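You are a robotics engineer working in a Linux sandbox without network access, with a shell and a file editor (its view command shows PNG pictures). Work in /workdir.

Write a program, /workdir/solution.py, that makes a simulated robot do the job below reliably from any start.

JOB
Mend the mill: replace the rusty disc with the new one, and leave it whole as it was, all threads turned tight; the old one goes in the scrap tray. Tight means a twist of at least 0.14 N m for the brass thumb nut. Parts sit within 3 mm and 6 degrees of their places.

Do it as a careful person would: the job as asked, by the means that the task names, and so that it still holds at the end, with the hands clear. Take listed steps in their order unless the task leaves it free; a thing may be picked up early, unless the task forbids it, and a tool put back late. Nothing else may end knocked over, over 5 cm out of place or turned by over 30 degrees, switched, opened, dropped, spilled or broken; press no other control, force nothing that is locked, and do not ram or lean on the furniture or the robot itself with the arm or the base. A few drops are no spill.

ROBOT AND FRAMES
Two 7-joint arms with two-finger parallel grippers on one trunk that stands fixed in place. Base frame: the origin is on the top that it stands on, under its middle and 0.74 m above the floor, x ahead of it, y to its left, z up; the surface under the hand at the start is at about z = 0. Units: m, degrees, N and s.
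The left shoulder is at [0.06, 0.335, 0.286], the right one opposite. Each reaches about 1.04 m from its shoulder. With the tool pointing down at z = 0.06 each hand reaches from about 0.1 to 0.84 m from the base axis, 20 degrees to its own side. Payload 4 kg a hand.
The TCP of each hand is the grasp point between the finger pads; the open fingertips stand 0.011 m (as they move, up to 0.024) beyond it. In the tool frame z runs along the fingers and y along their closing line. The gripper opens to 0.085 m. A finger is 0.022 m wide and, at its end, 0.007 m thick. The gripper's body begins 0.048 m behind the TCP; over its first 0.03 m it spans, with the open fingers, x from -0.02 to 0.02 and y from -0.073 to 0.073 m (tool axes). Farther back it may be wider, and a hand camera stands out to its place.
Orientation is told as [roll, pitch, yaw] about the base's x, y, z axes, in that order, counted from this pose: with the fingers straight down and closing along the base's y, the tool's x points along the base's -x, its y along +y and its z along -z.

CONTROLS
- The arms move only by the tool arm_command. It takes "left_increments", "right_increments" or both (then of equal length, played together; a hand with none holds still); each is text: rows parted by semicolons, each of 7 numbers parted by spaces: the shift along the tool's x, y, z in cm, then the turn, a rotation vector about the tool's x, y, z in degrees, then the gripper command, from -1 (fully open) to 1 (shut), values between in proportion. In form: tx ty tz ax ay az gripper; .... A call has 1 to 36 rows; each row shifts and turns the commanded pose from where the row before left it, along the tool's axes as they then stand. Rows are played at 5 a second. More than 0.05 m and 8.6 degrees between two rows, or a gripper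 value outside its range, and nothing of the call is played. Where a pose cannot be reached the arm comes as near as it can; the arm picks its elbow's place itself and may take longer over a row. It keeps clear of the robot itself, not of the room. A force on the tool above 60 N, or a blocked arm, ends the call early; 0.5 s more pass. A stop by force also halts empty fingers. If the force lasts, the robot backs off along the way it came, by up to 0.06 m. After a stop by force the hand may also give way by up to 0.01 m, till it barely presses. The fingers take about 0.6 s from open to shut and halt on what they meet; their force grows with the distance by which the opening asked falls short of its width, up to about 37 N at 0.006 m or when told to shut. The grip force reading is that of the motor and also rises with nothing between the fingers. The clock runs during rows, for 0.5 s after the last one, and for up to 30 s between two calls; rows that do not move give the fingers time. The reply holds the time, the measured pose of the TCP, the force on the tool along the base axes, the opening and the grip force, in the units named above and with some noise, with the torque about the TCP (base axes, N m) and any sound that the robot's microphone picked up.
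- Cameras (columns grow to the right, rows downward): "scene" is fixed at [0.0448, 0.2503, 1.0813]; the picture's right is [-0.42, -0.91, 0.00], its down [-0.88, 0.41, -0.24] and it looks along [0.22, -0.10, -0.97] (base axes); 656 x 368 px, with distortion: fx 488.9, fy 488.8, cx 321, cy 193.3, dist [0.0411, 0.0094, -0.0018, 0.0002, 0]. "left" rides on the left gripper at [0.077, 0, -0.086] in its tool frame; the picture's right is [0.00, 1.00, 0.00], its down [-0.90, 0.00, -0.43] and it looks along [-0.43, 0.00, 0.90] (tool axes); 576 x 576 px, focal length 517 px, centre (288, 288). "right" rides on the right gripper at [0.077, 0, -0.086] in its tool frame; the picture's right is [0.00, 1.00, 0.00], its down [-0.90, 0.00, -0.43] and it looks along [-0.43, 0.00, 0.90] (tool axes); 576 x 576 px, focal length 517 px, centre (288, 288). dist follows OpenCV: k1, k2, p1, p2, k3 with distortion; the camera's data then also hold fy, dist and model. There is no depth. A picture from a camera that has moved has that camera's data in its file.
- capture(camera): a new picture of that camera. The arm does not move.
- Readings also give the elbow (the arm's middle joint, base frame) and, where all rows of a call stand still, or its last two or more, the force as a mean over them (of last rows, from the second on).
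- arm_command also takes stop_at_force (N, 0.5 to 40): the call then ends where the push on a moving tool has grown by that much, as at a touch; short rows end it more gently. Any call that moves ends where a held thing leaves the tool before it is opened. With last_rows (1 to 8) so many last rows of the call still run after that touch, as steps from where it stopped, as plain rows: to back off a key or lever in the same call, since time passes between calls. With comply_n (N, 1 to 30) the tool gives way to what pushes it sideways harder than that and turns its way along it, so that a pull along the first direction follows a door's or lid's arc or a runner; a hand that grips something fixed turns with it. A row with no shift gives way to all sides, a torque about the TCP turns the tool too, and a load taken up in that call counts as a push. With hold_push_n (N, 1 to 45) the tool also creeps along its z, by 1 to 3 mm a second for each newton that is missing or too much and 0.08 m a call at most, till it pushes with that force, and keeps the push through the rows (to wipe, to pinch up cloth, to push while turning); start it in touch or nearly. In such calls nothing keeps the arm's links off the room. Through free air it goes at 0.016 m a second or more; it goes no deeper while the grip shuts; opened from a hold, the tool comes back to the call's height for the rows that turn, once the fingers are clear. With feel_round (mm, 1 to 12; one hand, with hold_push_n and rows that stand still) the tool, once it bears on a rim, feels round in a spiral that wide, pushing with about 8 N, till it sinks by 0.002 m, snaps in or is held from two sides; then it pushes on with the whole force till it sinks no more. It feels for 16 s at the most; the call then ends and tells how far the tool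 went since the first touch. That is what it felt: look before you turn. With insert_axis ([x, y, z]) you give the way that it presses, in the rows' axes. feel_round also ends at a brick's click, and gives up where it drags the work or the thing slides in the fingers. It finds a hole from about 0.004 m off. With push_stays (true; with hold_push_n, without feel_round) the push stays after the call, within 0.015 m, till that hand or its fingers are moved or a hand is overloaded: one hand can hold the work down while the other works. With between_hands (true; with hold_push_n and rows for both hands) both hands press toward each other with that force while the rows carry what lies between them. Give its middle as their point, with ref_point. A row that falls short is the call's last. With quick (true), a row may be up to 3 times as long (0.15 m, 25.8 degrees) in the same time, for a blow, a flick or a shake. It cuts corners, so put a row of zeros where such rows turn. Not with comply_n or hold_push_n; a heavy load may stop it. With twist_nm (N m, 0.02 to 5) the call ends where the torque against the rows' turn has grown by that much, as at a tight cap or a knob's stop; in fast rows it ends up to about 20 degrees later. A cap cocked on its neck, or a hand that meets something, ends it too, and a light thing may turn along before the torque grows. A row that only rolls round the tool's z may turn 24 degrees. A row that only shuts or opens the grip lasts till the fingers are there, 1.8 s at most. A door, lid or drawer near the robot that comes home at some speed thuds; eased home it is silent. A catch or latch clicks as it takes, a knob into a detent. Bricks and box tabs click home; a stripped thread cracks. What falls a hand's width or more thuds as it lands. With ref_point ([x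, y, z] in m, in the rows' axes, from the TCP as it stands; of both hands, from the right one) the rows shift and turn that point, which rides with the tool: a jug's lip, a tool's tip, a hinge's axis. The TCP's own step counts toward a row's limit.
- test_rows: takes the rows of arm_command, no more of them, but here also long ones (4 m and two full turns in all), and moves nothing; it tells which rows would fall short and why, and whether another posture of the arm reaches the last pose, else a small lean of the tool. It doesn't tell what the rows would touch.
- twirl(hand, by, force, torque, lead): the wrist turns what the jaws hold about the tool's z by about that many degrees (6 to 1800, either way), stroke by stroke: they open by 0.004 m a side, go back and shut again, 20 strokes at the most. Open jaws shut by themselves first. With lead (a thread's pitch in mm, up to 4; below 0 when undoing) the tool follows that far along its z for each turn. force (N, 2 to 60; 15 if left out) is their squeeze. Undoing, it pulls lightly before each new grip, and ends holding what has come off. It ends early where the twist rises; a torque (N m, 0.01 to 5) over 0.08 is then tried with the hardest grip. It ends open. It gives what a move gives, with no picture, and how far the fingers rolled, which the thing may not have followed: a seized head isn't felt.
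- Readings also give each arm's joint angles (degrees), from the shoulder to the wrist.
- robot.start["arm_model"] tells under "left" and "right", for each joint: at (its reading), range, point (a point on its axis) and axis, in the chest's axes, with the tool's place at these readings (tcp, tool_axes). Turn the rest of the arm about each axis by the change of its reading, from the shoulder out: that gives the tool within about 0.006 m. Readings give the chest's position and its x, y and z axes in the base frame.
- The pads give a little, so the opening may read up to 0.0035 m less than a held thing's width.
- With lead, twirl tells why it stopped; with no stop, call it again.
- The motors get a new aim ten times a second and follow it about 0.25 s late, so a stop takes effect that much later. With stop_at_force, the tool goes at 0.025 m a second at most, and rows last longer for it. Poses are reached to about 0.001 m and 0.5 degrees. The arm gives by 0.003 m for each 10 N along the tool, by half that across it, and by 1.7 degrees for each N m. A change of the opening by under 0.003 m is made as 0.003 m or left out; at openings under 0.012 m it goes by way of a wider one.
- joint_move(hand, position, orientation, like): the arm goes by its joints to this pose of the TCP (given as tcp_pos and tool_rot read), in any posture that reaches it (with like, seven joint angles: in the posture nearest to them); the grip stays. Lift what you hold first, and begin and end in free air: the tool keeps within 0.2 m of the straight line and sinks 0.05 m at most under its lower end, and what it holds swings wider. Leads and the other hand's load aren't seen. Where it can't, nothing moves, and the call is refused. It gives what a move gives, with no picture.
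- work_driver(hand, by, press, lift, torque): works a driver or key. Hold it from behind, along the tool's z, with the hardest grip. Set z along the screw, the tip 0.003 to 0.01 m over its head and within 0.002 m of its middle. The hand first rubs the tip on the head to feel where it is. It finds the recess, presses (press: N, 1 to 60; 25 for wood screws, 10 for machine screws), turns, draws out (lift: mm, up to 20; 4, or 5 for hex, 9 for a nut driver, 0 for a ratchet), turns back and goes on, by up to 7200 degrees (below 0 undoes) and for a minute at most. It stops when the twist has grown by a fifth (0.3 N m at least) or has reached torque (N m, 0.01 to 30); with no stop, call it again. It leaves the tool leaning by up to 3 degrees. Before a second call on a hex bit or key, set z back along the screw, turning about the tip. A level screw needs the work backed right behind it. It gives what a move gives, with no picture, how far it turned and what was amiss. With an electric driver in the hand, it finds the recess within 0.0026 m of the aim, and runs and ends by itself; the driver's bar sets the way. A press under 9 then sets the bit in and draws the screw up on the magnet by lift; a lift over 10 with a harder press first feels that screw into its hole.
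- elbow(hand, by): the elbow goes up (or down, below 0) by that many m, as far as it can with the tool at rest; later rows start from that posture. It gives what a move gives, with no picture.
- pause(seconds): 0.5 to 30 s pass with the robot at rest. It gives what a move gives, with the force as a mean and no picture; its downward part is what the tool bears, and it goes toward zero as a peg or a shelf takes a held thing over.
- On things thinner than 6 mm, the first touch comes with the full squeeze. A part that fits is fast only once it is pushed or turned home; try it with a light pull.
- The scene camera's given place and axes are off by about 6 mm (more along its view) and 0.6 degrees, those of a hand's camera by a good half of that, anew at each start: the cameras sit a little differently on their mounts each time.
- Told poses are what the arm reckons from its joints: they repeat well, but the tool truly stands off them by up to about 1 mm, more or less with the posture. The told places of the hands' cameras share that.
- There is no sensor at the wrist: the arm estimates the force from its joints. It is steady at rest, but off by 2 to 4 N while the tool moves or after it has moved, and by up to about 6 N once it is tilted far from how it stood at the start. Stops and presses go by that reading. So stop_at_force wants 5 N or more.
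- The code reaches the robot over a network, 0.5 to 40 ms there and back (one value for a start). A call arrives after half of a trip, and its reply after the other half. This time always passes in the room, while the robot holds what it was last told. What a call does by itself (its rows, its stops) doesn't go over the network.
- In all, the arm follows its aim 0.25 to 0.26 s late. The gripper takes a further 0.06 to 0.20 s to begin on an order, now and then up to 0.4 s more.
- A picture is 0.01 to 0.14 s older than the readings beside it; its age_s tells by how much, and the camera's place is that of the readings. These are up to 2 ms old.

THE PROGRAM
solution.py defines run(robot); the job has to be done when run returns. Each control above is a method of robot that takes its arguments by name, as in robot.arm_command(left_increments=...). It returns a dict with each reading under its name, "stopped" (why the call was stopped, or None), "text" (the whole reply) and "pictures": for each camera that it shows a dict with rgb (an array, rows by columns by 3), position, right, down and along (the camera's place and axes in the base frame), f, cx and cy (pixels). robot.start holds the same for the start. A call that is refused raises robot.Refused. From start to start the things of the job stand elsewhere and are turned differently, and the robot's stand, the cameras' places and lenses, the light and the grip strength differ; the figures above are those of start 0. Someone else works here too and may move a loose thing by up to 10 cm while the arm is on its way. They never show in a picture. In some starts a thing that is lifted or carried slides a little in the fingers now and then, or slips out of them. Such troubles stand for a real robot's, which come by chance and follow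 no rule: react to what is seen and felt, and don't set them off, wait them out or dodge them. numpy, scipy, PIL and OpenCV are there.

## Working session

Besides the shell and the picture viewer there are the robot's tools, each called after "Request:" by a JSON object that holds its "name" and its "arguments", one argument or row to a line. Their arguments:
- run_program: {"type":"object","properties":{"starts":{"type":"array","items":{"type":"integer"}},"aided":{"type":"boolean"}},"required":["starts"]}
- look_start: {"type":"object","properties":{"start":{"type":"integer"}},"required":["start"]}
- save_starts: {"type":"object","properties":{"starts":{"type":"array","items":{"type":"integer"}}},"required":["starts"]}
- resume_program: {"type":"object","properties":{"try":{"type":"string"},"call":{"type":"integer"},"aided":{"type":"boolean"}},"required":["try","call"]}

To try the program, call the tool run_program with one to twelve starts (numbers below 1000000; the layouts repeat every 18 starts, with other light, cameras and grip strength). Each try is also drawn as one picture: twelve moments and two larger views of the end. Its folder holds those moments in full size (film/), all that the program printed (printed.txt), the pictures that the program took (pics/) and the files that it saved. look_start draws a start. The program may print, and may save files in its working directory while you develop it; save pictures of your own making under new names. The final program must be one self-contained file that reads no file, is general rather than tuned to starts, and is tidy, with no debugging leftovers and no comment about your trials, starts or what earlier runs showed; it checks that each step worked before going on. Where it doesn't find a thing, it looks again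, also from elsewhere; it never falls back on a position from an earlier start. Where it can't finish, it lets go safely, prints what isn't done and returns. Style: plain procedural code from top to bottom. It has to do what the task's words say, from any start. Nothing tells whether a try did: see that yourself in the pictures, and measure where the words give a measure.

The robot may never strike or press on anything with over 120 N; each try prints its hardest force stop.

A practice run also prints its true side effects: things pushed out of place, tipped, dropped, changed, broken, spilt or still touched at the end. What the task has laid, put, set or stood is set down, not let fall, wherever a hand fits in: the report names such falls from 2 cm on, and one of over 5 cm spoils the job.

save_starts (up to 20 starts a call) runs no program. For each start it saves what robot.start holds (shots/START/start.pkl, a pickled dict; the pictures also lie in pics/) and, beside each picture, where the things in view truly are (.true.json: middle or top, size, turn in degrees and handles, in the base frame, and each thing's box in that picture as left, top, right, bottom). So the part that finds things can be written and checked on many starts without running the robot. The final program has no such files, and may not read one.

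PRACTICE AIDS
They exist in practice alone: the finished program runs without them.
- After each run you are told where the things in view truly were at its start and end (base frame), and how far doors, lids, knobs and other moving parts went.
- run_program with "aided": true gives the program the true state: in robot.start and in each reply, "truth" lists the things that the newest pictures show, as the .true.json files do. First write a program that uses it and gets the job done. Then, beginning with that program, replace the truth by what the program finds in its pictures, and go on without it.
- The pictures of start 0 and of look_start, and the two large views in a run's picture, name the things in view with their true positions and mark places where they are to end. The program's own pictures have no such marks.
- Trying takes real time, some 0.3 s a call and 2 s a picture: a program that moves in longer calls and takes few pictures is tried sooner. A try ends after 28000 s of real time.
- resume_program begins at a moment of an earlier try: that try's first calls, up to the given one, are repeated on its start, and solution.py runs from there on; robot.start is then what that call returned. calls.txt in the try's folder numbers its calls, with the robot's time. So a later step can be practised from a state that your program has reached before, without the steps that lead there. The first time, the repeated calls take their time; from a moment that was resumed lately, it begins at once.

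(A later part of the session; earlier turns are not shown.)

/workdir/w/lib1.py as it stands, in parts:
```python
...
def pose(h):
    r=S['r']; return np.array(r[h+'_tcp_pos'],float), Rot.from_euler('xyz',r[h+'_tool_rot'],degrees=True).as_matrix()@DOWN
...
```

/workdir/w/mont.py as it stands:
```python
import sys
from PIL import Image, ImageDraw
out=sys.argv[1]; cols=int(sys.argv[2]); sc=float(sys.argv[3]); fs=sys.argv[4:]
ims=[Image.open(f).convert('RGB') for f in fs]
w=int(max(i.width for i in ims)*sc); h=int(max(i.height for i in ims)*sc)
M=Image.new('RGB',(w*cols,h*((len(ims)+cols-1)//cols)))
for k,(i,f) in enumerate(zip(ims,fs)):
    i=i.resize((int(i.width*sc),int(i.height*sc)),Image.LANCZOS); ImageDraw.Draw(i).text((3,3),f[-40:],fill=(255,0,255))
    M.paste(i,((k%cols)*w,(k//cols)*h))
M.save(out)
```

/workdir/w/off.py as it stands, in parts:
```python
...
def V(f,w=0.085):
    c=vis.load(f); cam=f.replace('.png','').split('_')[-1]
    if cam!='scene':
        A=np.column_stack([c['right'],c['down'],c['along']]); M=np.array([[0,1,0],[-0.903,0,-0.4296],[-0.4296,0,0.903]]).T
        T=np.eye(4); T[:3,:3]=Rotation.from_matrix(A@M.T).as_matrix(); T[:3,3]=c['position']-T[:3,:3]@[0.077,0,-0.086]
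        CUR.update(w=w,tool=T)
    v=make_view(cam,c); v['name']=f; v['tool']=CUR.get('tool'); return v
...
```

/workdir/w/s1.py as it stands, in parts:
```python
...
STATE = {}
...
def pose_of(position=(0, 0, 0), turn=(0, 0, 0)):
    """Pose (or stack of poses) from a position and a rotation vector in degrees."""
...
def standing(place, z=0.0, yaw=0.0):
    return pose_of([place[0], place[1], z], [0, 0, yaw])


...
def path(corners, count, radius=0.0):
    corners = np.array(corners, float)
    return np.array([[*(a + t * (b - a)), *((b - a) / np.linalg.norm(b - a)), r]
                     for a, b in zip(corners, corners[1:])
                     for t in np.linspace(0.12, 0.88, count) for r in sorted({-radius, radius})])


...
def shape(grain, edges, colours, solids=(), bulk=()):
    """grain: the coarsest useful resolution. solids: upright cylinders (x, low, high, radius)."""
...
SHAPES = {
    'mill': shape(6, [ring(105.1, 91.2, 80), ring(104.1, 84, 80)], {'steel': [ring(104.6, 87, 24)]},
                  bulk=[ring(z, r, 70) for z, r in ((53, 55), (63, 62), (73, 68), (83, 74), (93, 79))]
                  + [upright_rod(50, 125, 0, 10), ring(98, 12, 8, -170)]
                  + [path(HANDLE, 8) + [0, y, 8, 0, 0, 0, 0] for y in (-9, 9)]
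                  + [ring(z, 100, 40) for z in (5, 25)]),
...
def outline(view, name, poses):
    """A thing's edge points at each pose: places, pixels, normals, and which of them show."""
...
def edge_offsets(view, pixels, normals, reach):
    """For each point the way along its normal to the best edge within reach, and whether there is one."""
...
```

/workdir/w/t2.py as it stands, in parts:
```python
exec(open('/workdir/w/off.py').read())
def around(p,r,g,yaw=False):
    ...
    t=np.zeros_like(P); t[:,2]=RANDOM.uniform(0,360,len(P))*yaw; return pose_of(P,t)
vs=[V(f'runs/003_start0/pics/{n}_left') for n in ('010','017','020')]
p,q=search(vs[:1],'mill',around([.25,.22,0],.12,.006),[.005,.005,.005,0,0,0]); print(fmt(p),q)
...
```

View /workdir/w/a.png

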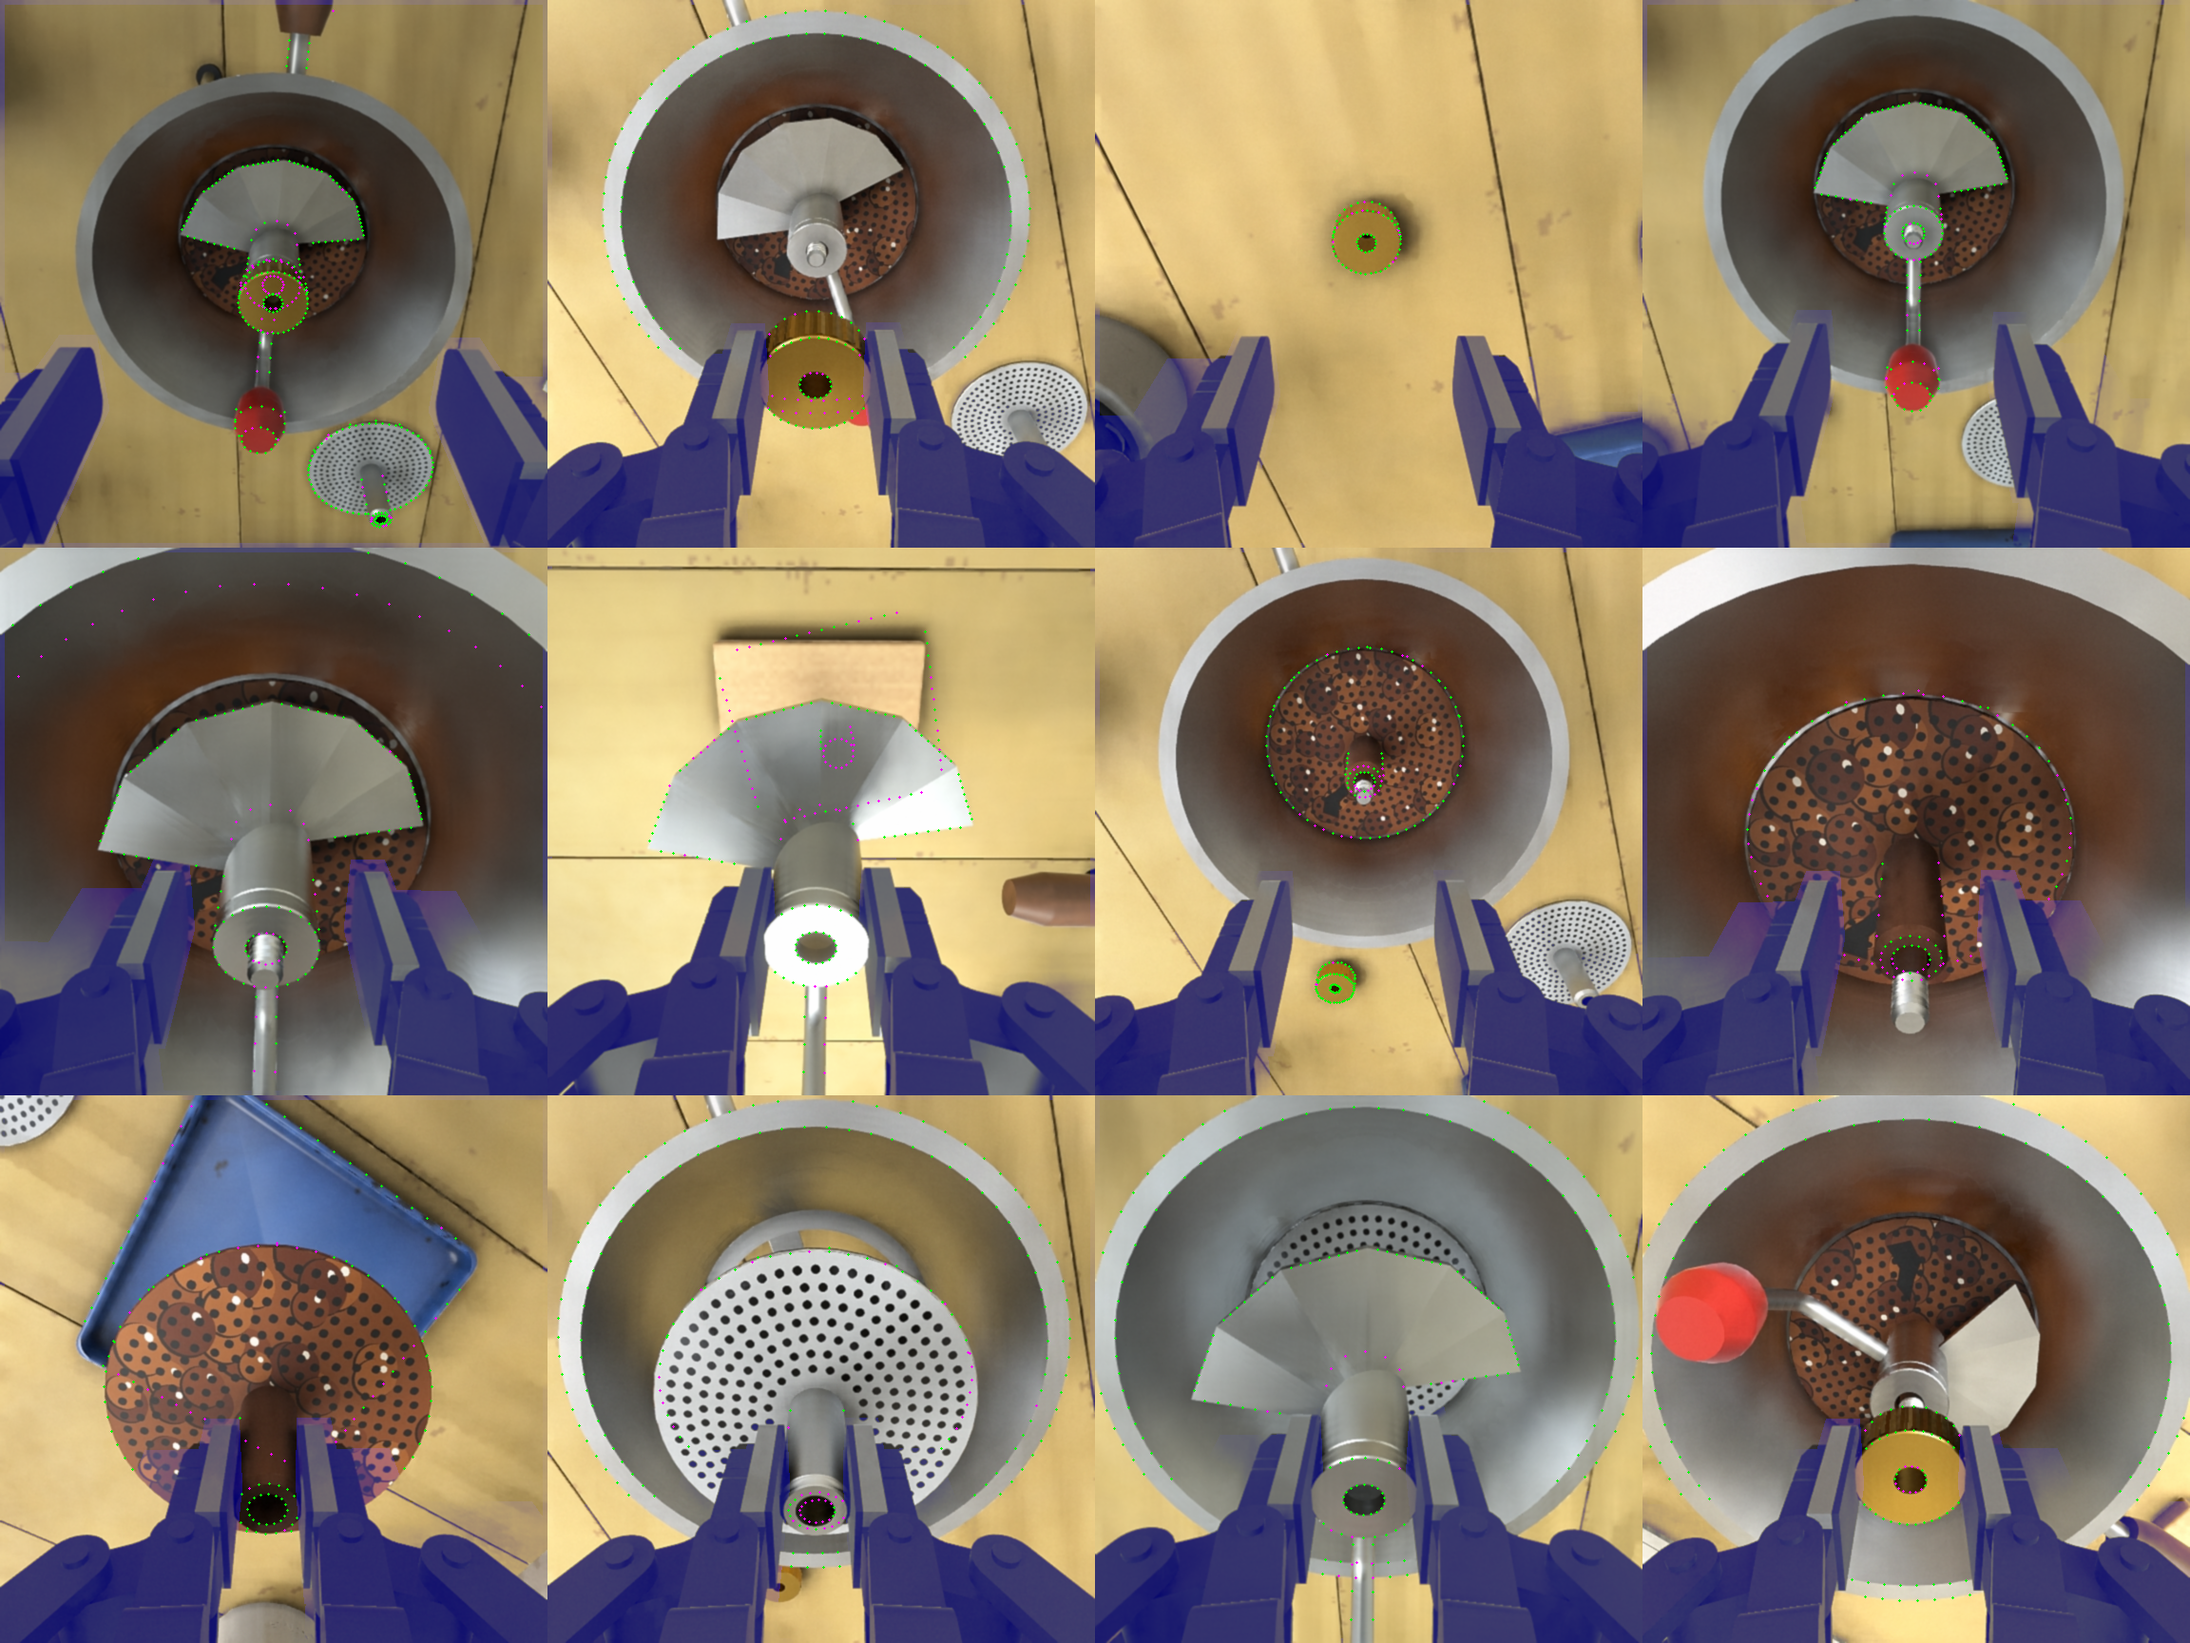

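```bash
cd /workdir; cat > w/t3.py <<'E'
exec(open('/workdir/w/off.py').read())
STATE['mount']['left']=pose_of([.00129,.00199,-.00336],[-.09,-.07,-.23])
vs=[V(f'runs/003_start0/pics/{n}_left') for n in ('008','010','013','020')]
crank=pose_of([.26503,.23037,.10693]); crank[:3,:3]=Rotation.from_euler('xyz',[-0.24,1.82,-95.6],degrees=True).as_matrix(); crank=crank@pose_of([0,0,-.052])
def score(edges,pose):
    SHAPES['x']=shape(5,edges,{}); g=0;n=0;e=0
    for v in vs:
        _,px,nn,sh,_=(a[0] for a in outline(v,'x',pose[None])); o,f=edge_offsets(v,px,nn,3); g+=(np.exp(-o**2)*f*sh).sum(); n+=sh.sum()
    return g/n
R=sorted([(round(score([path([(18,0,z),(40,0,z)],8,r)],crank),2),z,r) for z in np.arange(28,36,0.5) for r in np.arange(2.5,4.6,.25)])[::-1]; print(R[:4]); z,r=R[0][1:]
R=sorted([(round(score([path([(x,0,z),(62.3,0,z2)],8,r)],crank),2),x,z2) for x in np.arange(38,50,1) for z2 in np.arange(44,60,1)])[::-1]; print(R[:4])
mill=standing([.265,.2309],0,-95.4)
R=sorted([(round(score([path([(-112,0,z),(-165,0,z)],12,r)],mill),2),z,r) for z in np.arange(92,104,0.5) for r in np.arange(8,13,.25)])[::-1]; print(R[:4])
R=sorted([(round(score([path([(-93,0,z),(-104,0,z)],12,r)],mill),2),z,r) for z in np.arange(92,104,0.5) for r in np.arange(2.5,5,.25)])[::-1]; print(R[:4])
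E
python3 w/t3.py; python3 w/mont.py w/a.png 3 1 shots/4/pics/000_{left,right}.png shots/1/pics/000_right.png; cat runs/013_start11/*.txt | tail -5; ls runs/011_start0
```

```text
[(np.float64(0.49), np.float64(29.0), np.float64(3.0)), (np.float64(0.48), np.float64(29.5), np.float64(3.0)), (np.float64(0.47), np.float64(30.0), np.float64(2.5)), (np.float64(0.46), np.float64(30.5), np.float64(2.5))]
[(np.float64(0.39), np.int64(49), np.int64(59)), (np.float64(0.38), np.int64(49), np.int64(58)), (np.float64(0.37), np.int64(44), np.int64(50)), (np.float64(0.37), np.int64(44), np.int64(49))]
[(np.float64(0.6), np.float64(97.0), np.float64(11.0)), (np.float64(0.56), np.float64(97.0), np.float64(11.25)), (np.float64(0.54), np.float64(96.5), np.float64(11.0)), (np.float64(0.51), np.float64(97.5), np.float64(11.25))]
[(np.float64(0.58), np.float64(96.5), np.float64(4.0)), (np.float64(0.57), np.float64(97.0), np.float64(4.0)), (np.float64(0.54), np.float64(99.5), np.float64(2.5)), (np.float64(0.53), np.float64(97.0), np.float64(3.75))]
STOPPED r t 27.5 [0.3006, -0.0805, 0.2006] [0.0, 0.2, -92.7] F [-1.1, 0.9, 0.4] T -0.18 w 0.0076 0.1 q [59, 12, 17, 114, -4, 53, 46] STOP ['heard: thud', 'stopped in row 5 (right hand): the held thing left the tool; the commanded pose is now the measured one']
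carried 27.5 disc [0.299, -0.084, 0.042] -79.0 9 rel [-0.0016 -0.0035 -0.1586] w 0.0076
end 29.2 disc [0.299, -0.085, 0.04] -79.0 13 rel [-0.0016 -0.0044 -0.1605] w 0.0403
over 30.1 disc [0.299, -0.085, 0.04] -79.0 13 rel [ 0.0003  0.0005 -0.1602] w 0.0403
at 32.5 disc [0.299, -0.085, 0.04] -79.0 13 rel [ 0.0004  0.0005 -0.0092] w 0.0403
calls.txt
film
film.png
pics
printed.txt
solution.py
```

```bash
cd /workdir; ls; ls w runs; wc -l w/s1.py; cat w/s1.py
```

```text
pics
runs
shots
solution.py
start0
w
runs:
002_start0
003_start0
004_start0
005_start0
006_start0
007_start0
008_start0
009_start0
010_start0
011_start0
012_start0
013_start1
013_start10
013_start11
013_start12
013_start13
013_start2
013_start3
013_start5
013_start6
013_start7
013_start8
013_start9

w:
a.png
b.png
b1.py
b2.py
b3.py
b4.py
b5.py
b6.py
bundle.py
c.png
col.py
e1.py
e10.py
e11.py
e2.py
e3.py
e4.py
e5.py
e6.py
e7.py
e8.py
e9.py
lib0.py
lib1.py
m1.py
mont.py
off.py
s1.py
sheet.py
sheet0.png
sheet1.png
sheet2.png
t1.py
t2.py
t3.py
vis.py
387 w/s1.py
"""Mend the food mill: swap its rusty disc for the new one and screw it together again.

Poses are 4 x 4 matrices in the base frame. A part's own frame has its origin at the
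foot of its bore and z up the bore; the crank's x points to its knob.
"""
import cv2
import numpy as np
from scipy.spatial.transform import Rotation

MM = 0.001
UP = np.array([0.0, 0.0, 1.0])
RANDOM = np.random.default_rng(0)

# What is known so far: the robot, its last reply and where the things are.
STATE = {}


# ---------------------------------------------------------------- poses

def pose_of(position=(0, 0, 0), turn=(0, 0, 0)):
    """Pose (or stack of poses) from a position and a rotation vector in degrees."""
    position, turn = np.broadcast_arrays(np.asarray(position, float), np.asarray(turn, float))
    pose = np.zeros(position.shape[:-1] + (4, 4))
    pose[..., :3, :3] = Rotation.from_rotvec(turn.reshape(-1, 3), degrees=True).as_matrix().reshape(
        pose[..., :3, :3].shape)
    pose[..., :3, 3] = position
    pose[..., 3, 3] = 1
    return pose


def standing(place, z=0.0, yaw=0.0):
    return pose_of([place[0], place[1], z], [0, 0, yaw])


def nudged(pose, shift=(0, 0, 0), turn=(0, 0, 0)):
    """The pose shifted along, and turned about, the base axes through its own origin."""
    change = pose_of(shift, turn)
    result = change @ pose
    result[..., :3, 3] = pose[..., :3, 3] + change[..., :3, 3]
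    return result


def outward(pose, points):
    return points @ np.swapaxes(pose[..., :3, :3], -1, -2) + pose[..., None, :3, 3]


def inward(pose, points):
    return (points - pose[..., None, :3, 3]) @ pose[..., :3, :3]


def heading(vector):
    return np.degrees(np.arctan2(vector[1], vector[0]))


def towards(angle):
    return np.array([np.cos(np.radians(angle)), np.sin(np.radians(angle)), 0.0])


def wrapped(angle, middle=0.0):
    return middle + (angle - middle + 180) % 360 - 180


def tilt_of(pose):
    return np.degrees(np.arccos(np.clip(pose[..., 2, 2], -1, 1)))


def apart(a, b):
    """Level distance between two poses."""
    return np.linalg.norm(a[:2, 3] - b[:2, 3])


# ---------------------------------------------------------------- shapes, in mm
# An edge point is a row: place, direction, radius. With a radius it stands for the side
# of a round rod, wherever the camera sees that side.

def ring(z, radius, count, x=0.0):
    a = np.linspace(0, 2 * np.pi, count, endpoint=False)
    return np.column_stack([x + radius * np.cos(a), radius * np.sin(a), z + 0 * a,
                            -np.sin(a), np.cos(a), 0 * a, 0 * a])


def path(corners, count, radius=0.0):
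    corners = np.array(corners, float)
    return np.array([[*(a + t * (b - a)), *((b - a) / np.linalg.norm(b - a)), r]
                     for a, b in zip(corners, corners[1:])
                     for t in np.linspace(0.12, 0.88, count) for r in sorted({-radius, radius})])


def oblong(z, x, y, count):
    return path([(x, y, z), (-x, y, z), (-x, -y, z), (x, -y, z), (x, y, z)], count)


def upright_rod(low, high, radius, count, x=0.0):
    return path([(x, 0, low), (x, 0, high)], count, radius)


def shape(grain, edges, colours, solids=(), bulk=()):
    """grain: the coarsest useful resolution. solids: upright cylinders (x, low, high, radius)."""
    skin = [ring(z, r, int(r) + 8, x) for x, low, high, r in solids
            for z in np.linspace(low, high, int(high - low) // 6 + 2)]
    return {'grain': grain * MM,
            'edges': np.vstack(edges) * [MM, MM, MM, 1, 1, 1, MM],
            'colours': {name: np.vstack(rows)[:, :3] * MM for name, rows in colours.items()},
            'solids': np.array(solids).reshape(-1, 4) * MM,
            'skin': np.vstack([*skin, *bulk, *edges])[:, :3] * MM}


def disc_shape(colour):
    return shape(6, [ring(2.7, 52.5, 60), ring(0, 52.5, 16), ring(50, 7.55, 20), ring(50, 4.65, 16),
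                     ring(0, 4.65, 8), upright_rod(5, 48, 8.8, 5)],
                 {colour: [ring(2, 47, 12), ring(2, 26, 6), upright_rod(10, 50, 0, 3)]},
                 [(0, 0, 2.7, 52.5), (0, 2.7, 50, 8.8)], [ring(2.7, r, r) for r in (20, 31, 42)])


BLADE = np.array([[*(49.46 * towards(a)[:2]), z]
                  for a, z in zip(np.linspace(100, 260, 7), np.linspace(4.1, 22.4, 7))])
ARM = [(13, 0, 31.5), (42, 0, 31.5), (62.3, 0, 54)]
HANDLE = [(-106, 0, 98), (-176, 0, 98)]
SHAPES = {
    'mill': shape(6, [ring(105.1, 91.2, 80), ring(104.1, 84, 80)], {'steel': [ring(104.6, 87, 24)]},
                  bulk=[ring(z, r, 70) for z, r in ((53, 55), (63, 62), (73, 68), (83, 74), (93, 79))]
                  + [upright_rod(50, 125, 0, 10), ring(98, 12, 8, -170)]
                  + [path(HANDLE, 8) + [0, y, 8, 0, 0, 0, 0] for y in (-9, 9)]
                  + [ring(z, 100, 40) for z in (5, 25)]),
    'handle': shape(4, [path(HANDLE, 8, 11.5), path([(-92, 0, 98), (-104, 0, 98)], 4, 4)],
                    {'rust': [path(HANDLE, 6)]}),
    'nut': shape(2.5, [ring(18, 14.9, 40), ring(18, 4.2, 16), ring(4.6, 14.9, 28), ring(0, 8.8, 24),
                       ring(0, 4.4, 16), upright_rod(4.6, 18, 15, 3)],
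                 {'brass': [ring(17, 11, 8), ring(5, 11, 8)]}, [(0, 4.6, 18, 14.9), (0, 0, 4.6, 8.8)]),
    'crank': shape(5, [path(BLADE, 8), *[path([c * [0.35, 0.35, 1], c], 8) for c in BLADE[::6]],
                       ring(52, 12.7, 28), ring(52, 4.9, 18), ring(0, 12.7, 12), upright_rod(22, 50, 13, 4),
                       path(ARM, 4, 3.2), ring(86.2, 8, 14, 62.3), ring(77, 12, 14, 62.3),
                       upright_rod(66, 77, 12, 2, 62.3)],
                   {'red': [ring(66, 7, 4, 62.3), ring(79, 7, 4, 62.3)],
                    'steel': [BLADE * [0.8, 0.8, 1], np.array([[0, 0, 25], [0, 0, 45]])]},
                   [(0, 0, 52, 12.7), (62.3, 66, 77, 12), (62.3, 56, 86.2, 8)],
                   [path(BLADE * [k, k, 1], 3) for k in (0.5, 0.75)]),
    'old disc': disc_shape('rust'),
    'new disc': disc_shape('steel'),
    'rest': shape(5, [oblong(10.2, 55, 50, 14), ring(60, 7, 16), upright_rod(15, 58, 8, 4)],
                  {'wood': [oblong(10, 46, 41, 4)]}, [(0, 10, 60, 7)], [oblong(10, 30, 28, 6)]),
    'tray': shape(7, [oblong(21, 80, 80, 14)], {'blue': [oblong(10, 70, 70, 5)]},
                  bulk=[oblong(22, 76, 76, 20)]),
}

# Colours as ranges of log(red / green) and log(blue / green), counted from the table's.
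COLOURS = {'brass': ((-0.3, -3.0), (0.3, -0.15)), 'red': ((0.5, 0.1), (3.0, 0.7)),
           'rust': ((0.15, -0.15), (0.55, 0.4)), 'steel': ((-0.3, 0.25), (-0.05, 0.62)),
           'wood': ((0.025, 0.05), (0.12, 0.17)), 'blue': ((-0.8, 0.72), (-0.33, 1.3))}


def fingertip(opening):
    """How far the fingertips stand beyond the TCP."""
    return np.interp(opening, [0.04, 0.06, 0.085], [0.0237, 0.0205, 0.011])


def hand_boxes(opening):
    """The hand as boxes (low corner, high corner) in the tool frame: pads, fingers, body, camera."""
    y, z = opening / 2, fingertip(opening)
    finger = np.array([[(-0.011, y, z - 0.04), (0.011, y + 0.008, z)],
                       [(-0.014, y + 0.004, z - 0.06), (0.014, y + 0.02, z - 0.019)],
                       [(-0.02, y, -0.078), (0.02, min(y + 0.04, 0.073), z - 0.045)]])
    boxes = [np.sort(box * [1, side, 1], axis=0) for box in finger for side in (1, -1)]
    return np.array(boxes + [[(-0.04, -0.055, -0.3), (0.04, 0.055, -0.078)],
                             [(0.04, -0.025, -0.13), (0.105, 0.025, -0.07)]])


def box_corners(boxes):
    return np.stack([boxes[:, [i, j, k], [0, 1, 2]] for i in (0, 1) for j in (0, 1) for k in (0, 1)], 1)


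# ---------------------------------------------------------------- pictures

def make_view(camera, picture):
    """A picture made ready for measuring: undistorted, with its colours and the fingers masked."""
    rgb, f = np.ascontiguousarray(picture['rgb']), picture['f']
    lens = np.array([[f, 0, picture['cx']], [0, f, picture['cy']], [0, 0, 1.0]])
    if picture.get('dist') is not None:
        true_lens = lens.copy()
        true_lens[1, 1] = picture.get('fy', f)
        rgb = cv2.undistort(rgb, true_lens, np.array(picture['dist'], float), None, lens)
    told = pose_of(picture['position'])
    told[:3, :3] = Rotation.from_matrix(
        np.column_stack([picture['right'], picture['down'], picture['along']])).as_matrix()
    view = {'camera': camera, 'told': told, 'f': f, 'middle': lens[:2, 2] - 0.5, 'maps': {},
            'image': cv2.GaussianBlur(rgb.astype(np.float32), (0, 0), 0.7),
            'free': np.pad(np.ones(np.subtract(rgb.shape[:2], 6), np.float32), 3)}

    logs = np.log(cv2.GaussianBlur(view['image'], (0, 0), 0.8) + 4)
    tint = logs[..., [0, 2]] - logs[..., [1]]
    table = cv2.inRange(tint, (0.0, -0.6), (0.3, -0.3)) > 0
    if table.mean() > 0.2 or (table.any() and camera not in STATE['table tint']):
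        STATE['table tint'][camera] = np.median(tint[table], axis=0)
    view['tint'] = (tint - STATE['table tint'].get(camera, (0.15, -0.44))).astype(np.float32)

    if camera != 'scene':
        for corners in box_corners(hand_boxes(opening_of(camera))[:6]):
            pixels = project(view, outward(tool_pose(camera), corners))
            cv2.fillConvexPoly(view['free'], cv2.convexHull(np.int32(pixels)), 0)
        view['free'] = cv2.erode(view['free'], np.ones((5, 5)))
    return view


def camera_pose(view):
    return view['told'] @ STATE['mount'][view['camera']]


def project(view, points):
    seen = inward(camera_pose(view), points)
    return seen[..., :2] / np.maximum(seen[..., 2:], 0.01) * view['f'] + view['middle']


def sample(image, pixels):
    """Values of an image at an array (rows, columns, 2) of pixels."""
    return cv2.remap(image, pixels.astype(np.float32), None, cv2.INTER_LINEAR)


def hidden(points, eye, solids):
    """Which points lie behind one of the solids; points and eye are in the solids' frame."""
    sight = eye - points
    rise = np.where(abs(sight[..., 2]) < 1e-9, 1e-9, sight[..., 2])
    run = (sight[..., :2] ** 2).sum(-1) + 1e-12
    covered = np.zeros(points.shape[:-1], bool)
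    for x, low, high, radius in solids:
        a, b = (low + 0.4 * MM - points[..., 2]) / rise, (high - 0.4 * MM - points[..., 2]) / rise
        first, last = np.maximum(np.minimum(a, b), 0), np.minimum(np.maximum(a, b), 1)
        offset = points[..., :2] - [x, 0]
        nearest = np.clip(-(offset * sight[..., :2]).sum(-1) / run, first, last)
        miss = ((offset + nearest[..., None] * sight[..., :2]) ** 2).sum(-1)
        covered |= (first < last) & (miss < (radius - 0.4 * MM) ** 2)
    return covered


def outline(view, name, poses):
    """A thing's edge points at each pose: places, pixels, normals, and which of them show."""
    edges = SHAPES[name]['edges']
    camera = camera_pose(view)[None, :3, 3]
    eye = inward(poses, camera)
    along, radius = edges[:, 3:6], edges[:, 6:]
    out = eye - edges[:, :3]
    out -= (out * along).sum(-1, keepdims=True) * along
    distance = np.linalg.norm(out, axis=-1, keepdims=True) + 1e-9
    near = np.minimum(abs(radius) / distance, 1)
    local = edges[:, :3] + (radius * np.sqrt(1 - near ** 2) * np.cross(along, out)
                            + abs(radius) * near * out) / distance
    points = outward(poses, local)
    pixels = project(view, points)
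    step = project(view, outward(poses, local + 0.1 * MM * along)) - pixels
    normals = step[..., ::-1] * [1, -1] / (np.linalg.norm(step, axis=-1, keepdims=True) + 1e-9)
    facing = (near[..., 0] < 0.7) & ~hidden(local, eye, SHAPES[name]['solids'])
    shown = facing & (sample(view['free'], pixels) > 0.9)
    for other, pose in view.get('in front', {}).items():
        if other != name:
            shown &= ~hidden(inward(pose, points), inward(pose, camera), SHAPES[other]['solids'])
    return points, pixels, normals, shown, facing


def coarse_maps(view, name, shrink):
    """A smaller picture's edge directions (as doubled angles) and its masks of a thing's colours."""
    if (name, shrink) not in view['maps']:
        def small(image):
            return cv2.resize(image, None, fx=1 / shrink, fy=1 / shrink, interpolation=cv2.INTER_AREA)
        masks = {colour: small(view['free'] * (cv2.inRange(view['tint'], *COLOURS[colour]) > 0))
                 for colour in SHAPES[name]['colours']}
        layers = np.dstack([small(view['image']), *(40 * mask for mask in masks.values())])
        dx, dy = (cv2.Sobel(layers, -1, *order) / 8 for order in ((1, 0), (0, 1)))
        size = np.sqrt((dx ** 2 + dy ** 2).sum(-1, keepdims=True)) + 1e-6
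        angles = np.dstack([(dx ** 2 - dy ** 2).sum(-1), (2 * dx * dy).sum(-1)]) / (size * (size + 4))
        view['maps'][name, shrink] = cv2.GaussianBlur(angles, (0, 0), 0.6), masks
    return view['maps'][name, shrink]


def colour_match(view, name, poses, shrink=1):
    """How much of a thing, at each pose, shows its own colours; what is not in view counts a third."""
    shares = []
    for colour, mask in coarse_maps(view, name, shrink)[1].items():
        pixels = project(view, outward(poses, SHAPES[name]['colours'][colour]))
        unseen = 1 - sample(view['free'], pixels)
        shares.append((sample(mask, (pixels + 0.5) / shrink - 0.5) + unseen / 3).mean(-1))
    return np.mean(shares, axis=0)


def likeness(views, name, poses, grain):
    """How well each pose explains the views, judged at a resolution of `grain` metres."""
    total = np.zeros(len(poses))
    for view in views:
        distance = np.median(np.linalg.norm(poses[:, :3, 3] - camera_pose(view)[:3, 3], axis=1))
        shrink = 2 ** int(np.clip(np.round(np.log2(0.7 * grain * view['f'] / distance)), 0, 4))
        for start in range(0, len(poses), 1000):
            some = poses[start:start + 1000]
            _, pixels, n, shown, facing = outline(view, name, some)
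            angles = sample(coarse_maps(view, name, shrink)[0], (pixels + 0.5) / shrink - 0.5)
            agree = angles[..., 0] * (n[..., 0] ** 2 - n[..., 1] ** 2) + 2 * angles[..., 1] * n.prod(-1)
            total[start:start + 1000] += ((agree * shown).sum(1) / facing.sum(1).clip(20)
                                          + 0.5 * colour_match(view, name, some, shrink))
    return total / len(views)


def edge_offsets(view, pixels, normals, reach):
    """For each point the way along its normal to the best edge within reach, and whether there is one."""
    steps = np.arange(-reach - 1, reach + 1.1, 0.5)
    line = pixels[:, None] + steps[:, None] * normals[:, None]
    aside = normals[:, None, ::-1] * [1, -1]
    strips = [sample(view['image'], line + k * aside) for k in (-1, 0, 1)]
    profile = np.mean(strips, axis=0)
    across = np.linalg.norm(profile[:, 2:] - profile[:, :-2], axis=2)
    lengthwise = np.linalg.norm(strips[2] - strips[0], axis=2)[:, 2:-2] / 2
    before, here, after = across[:, :-2], across[:, 1:-1], across[:, 2:]
    peaks = (here >= before) & (here > after) & (here > 2.5) & (here > 2 * lengthwise)
    merit = peaks * np.minimum(here, 20) * np.exp(-(steps[2:-2] / reach) ** 2)
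    best = np.arange(len(pixels)), merit.argmax(1)
    fine = (before - after)[best] / np.minimum((before - 2 * here + after)[best], -1e-6) / 4
    return steps[2:-2][best[1]] + fine.clip(-0.25, 0.25), merit[best] > 0


def edge_equations(view, name, pose, reach):
    """Weighted equations that move a thing's edge points onto the edges seen, and how many fit."""
    points, pixels, normals, shown, _ = (a[0] for a in outline(view, name, pose[None]))
    offsets, found = edge_offsets(view, pixels, normals, reach)
    use = shown & found
    pull = np.column_stack([((project(view, points + 1e-5 * axis) - pixels) * normals).sum(1) / 1e-5
                            for axis in np.eye(3)])
    weight = use / np.sqrt(1 + (4 * offsets / reach) ** 2) / max(0.5, reach / 3)
    return points, pull * weight[:, None], offsets * weight, (use & (abs(offsets) < 0.9)).sum(), shown.sum()


def by_pose(points, pull, origin):
    """The equations' coefficients for a shift (m) and a turn (degrees) about the origin."""
    return np.hstack([pull, np.radians(np.cross(points - origin, pull))])


def refine(views, name, pose, slack, reaches=(6, 4, 3, 2, 1.5)):
    """Fits a pose to the edges. slack: how far each of its six freedoms may be off (m, degrees).

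    Returns the pose and the share of the thing's visible edge points that lie on edges.
    """
    slack, moved = np.array(slack, float), np.zeros(6)
    for reach in (*reaches, reaches[-1]):
        parts = [edge_equations(view, name, pose, reach) for view in views]
        rows = np.vstack([by_pose(p[0], p[1], pose[:3, 3]) for p in parts]) * slack
        step = np.linalg.solve(rows.T @ rows + np.eye(6), rows.T @ np.hstack([p[2] for p in parts]) - moved)
        moved += step
        pose = nudged(pose, *np.split(step * slack, 2))
    return pose, sum(p[3] for p in parts) / max(sum(p[4] for p in parts), 30)


def search(views, name, poses, slack):
    """The best fit that can be grown from the given trial poses, and its quality (0 to 1)."""
    grain, free = SHAPES[name]['grain'], np.array(slack) > 0
    match = np.concatenate([np.mean([colour_match(view, name, some) for view in views], axis=0)
                            for some in np.array_split(poses, len(poses) // 20000 + 1)])
    order = np.argsort(-match)[:30000]
    poses = poses[order[match[order] > 0.36]]
    if not len(poses):
        return None, 0.0
    swing = np.degrees(1 / np.linalg.norm(SHAPES[name]['skin'], axis=1).max())
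    for size in grain * np.array([1, 1, 0.7, 0.5, 0.35, 0.25]):
        best = poses[np.argsort(-likeness(views, name, poses, size))[:40]]
        jitter = RANDOM.normal(size=(20, len(best), 6)) * free * size * np.repeat([0.5, 0.7 * swing], 3)
        jitter[0] = 0
        poses = nudged(best, jitter[..., :3], jitter[..., 3:]).reshape(-1, 4, 4)
    fits = [refine(views, name, pose, slack) for pose in best[:40:8]]
    pose, quality = max(fits, key=lambda fit: fit[1])
    coloured = np.mean([colour_match(view, name, pose[None]) for view in views]) > 0.36
    return pose, quality * coloured


def calibrate(views, mill):
    """Finds how a hand's camera truly sits from views of the mill's rim at different wrist rolls."""
    camera = views[0]['camera']
    slack = np.array([0.01, 0.01, 0.004, 0.004, 0.005, 0.4, 0.4, 0.4])
    moved = np.zeros(8)
    for reach in (24, 16, 10, 7, 5, 3, 2, 2, 1.5, 1.5):
        rows, wanted, good, shown = [], [], 0, 0
        for view in views:
            points, pull, offsets, fitting, count = edge_equations(view, 'mill', mill, reach)
            own = camera_pose(view)
            rows.append(np.hstack([pull[:, :2], -by_pose(inward(own, points), pull @ own[:3, :3], 0)]))
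            wanted.append(offsets)
            good, shown = good + fitting, shown + count
        rows = np.vstack(rows) * slack
        step = np.linalg.solve(rows.T @ rows + np.eye(8), rows.T @ np.hstack(wanted) - moved)
        moved += step
        step *= slack
        mill = nudged(mill, [*step[:2], 0])
        STATE['mount'][camera] = STATE['mount'][camera] @ pose_of(step[2:5], step[5:])
    return mill, good / max(shown, 30)
```

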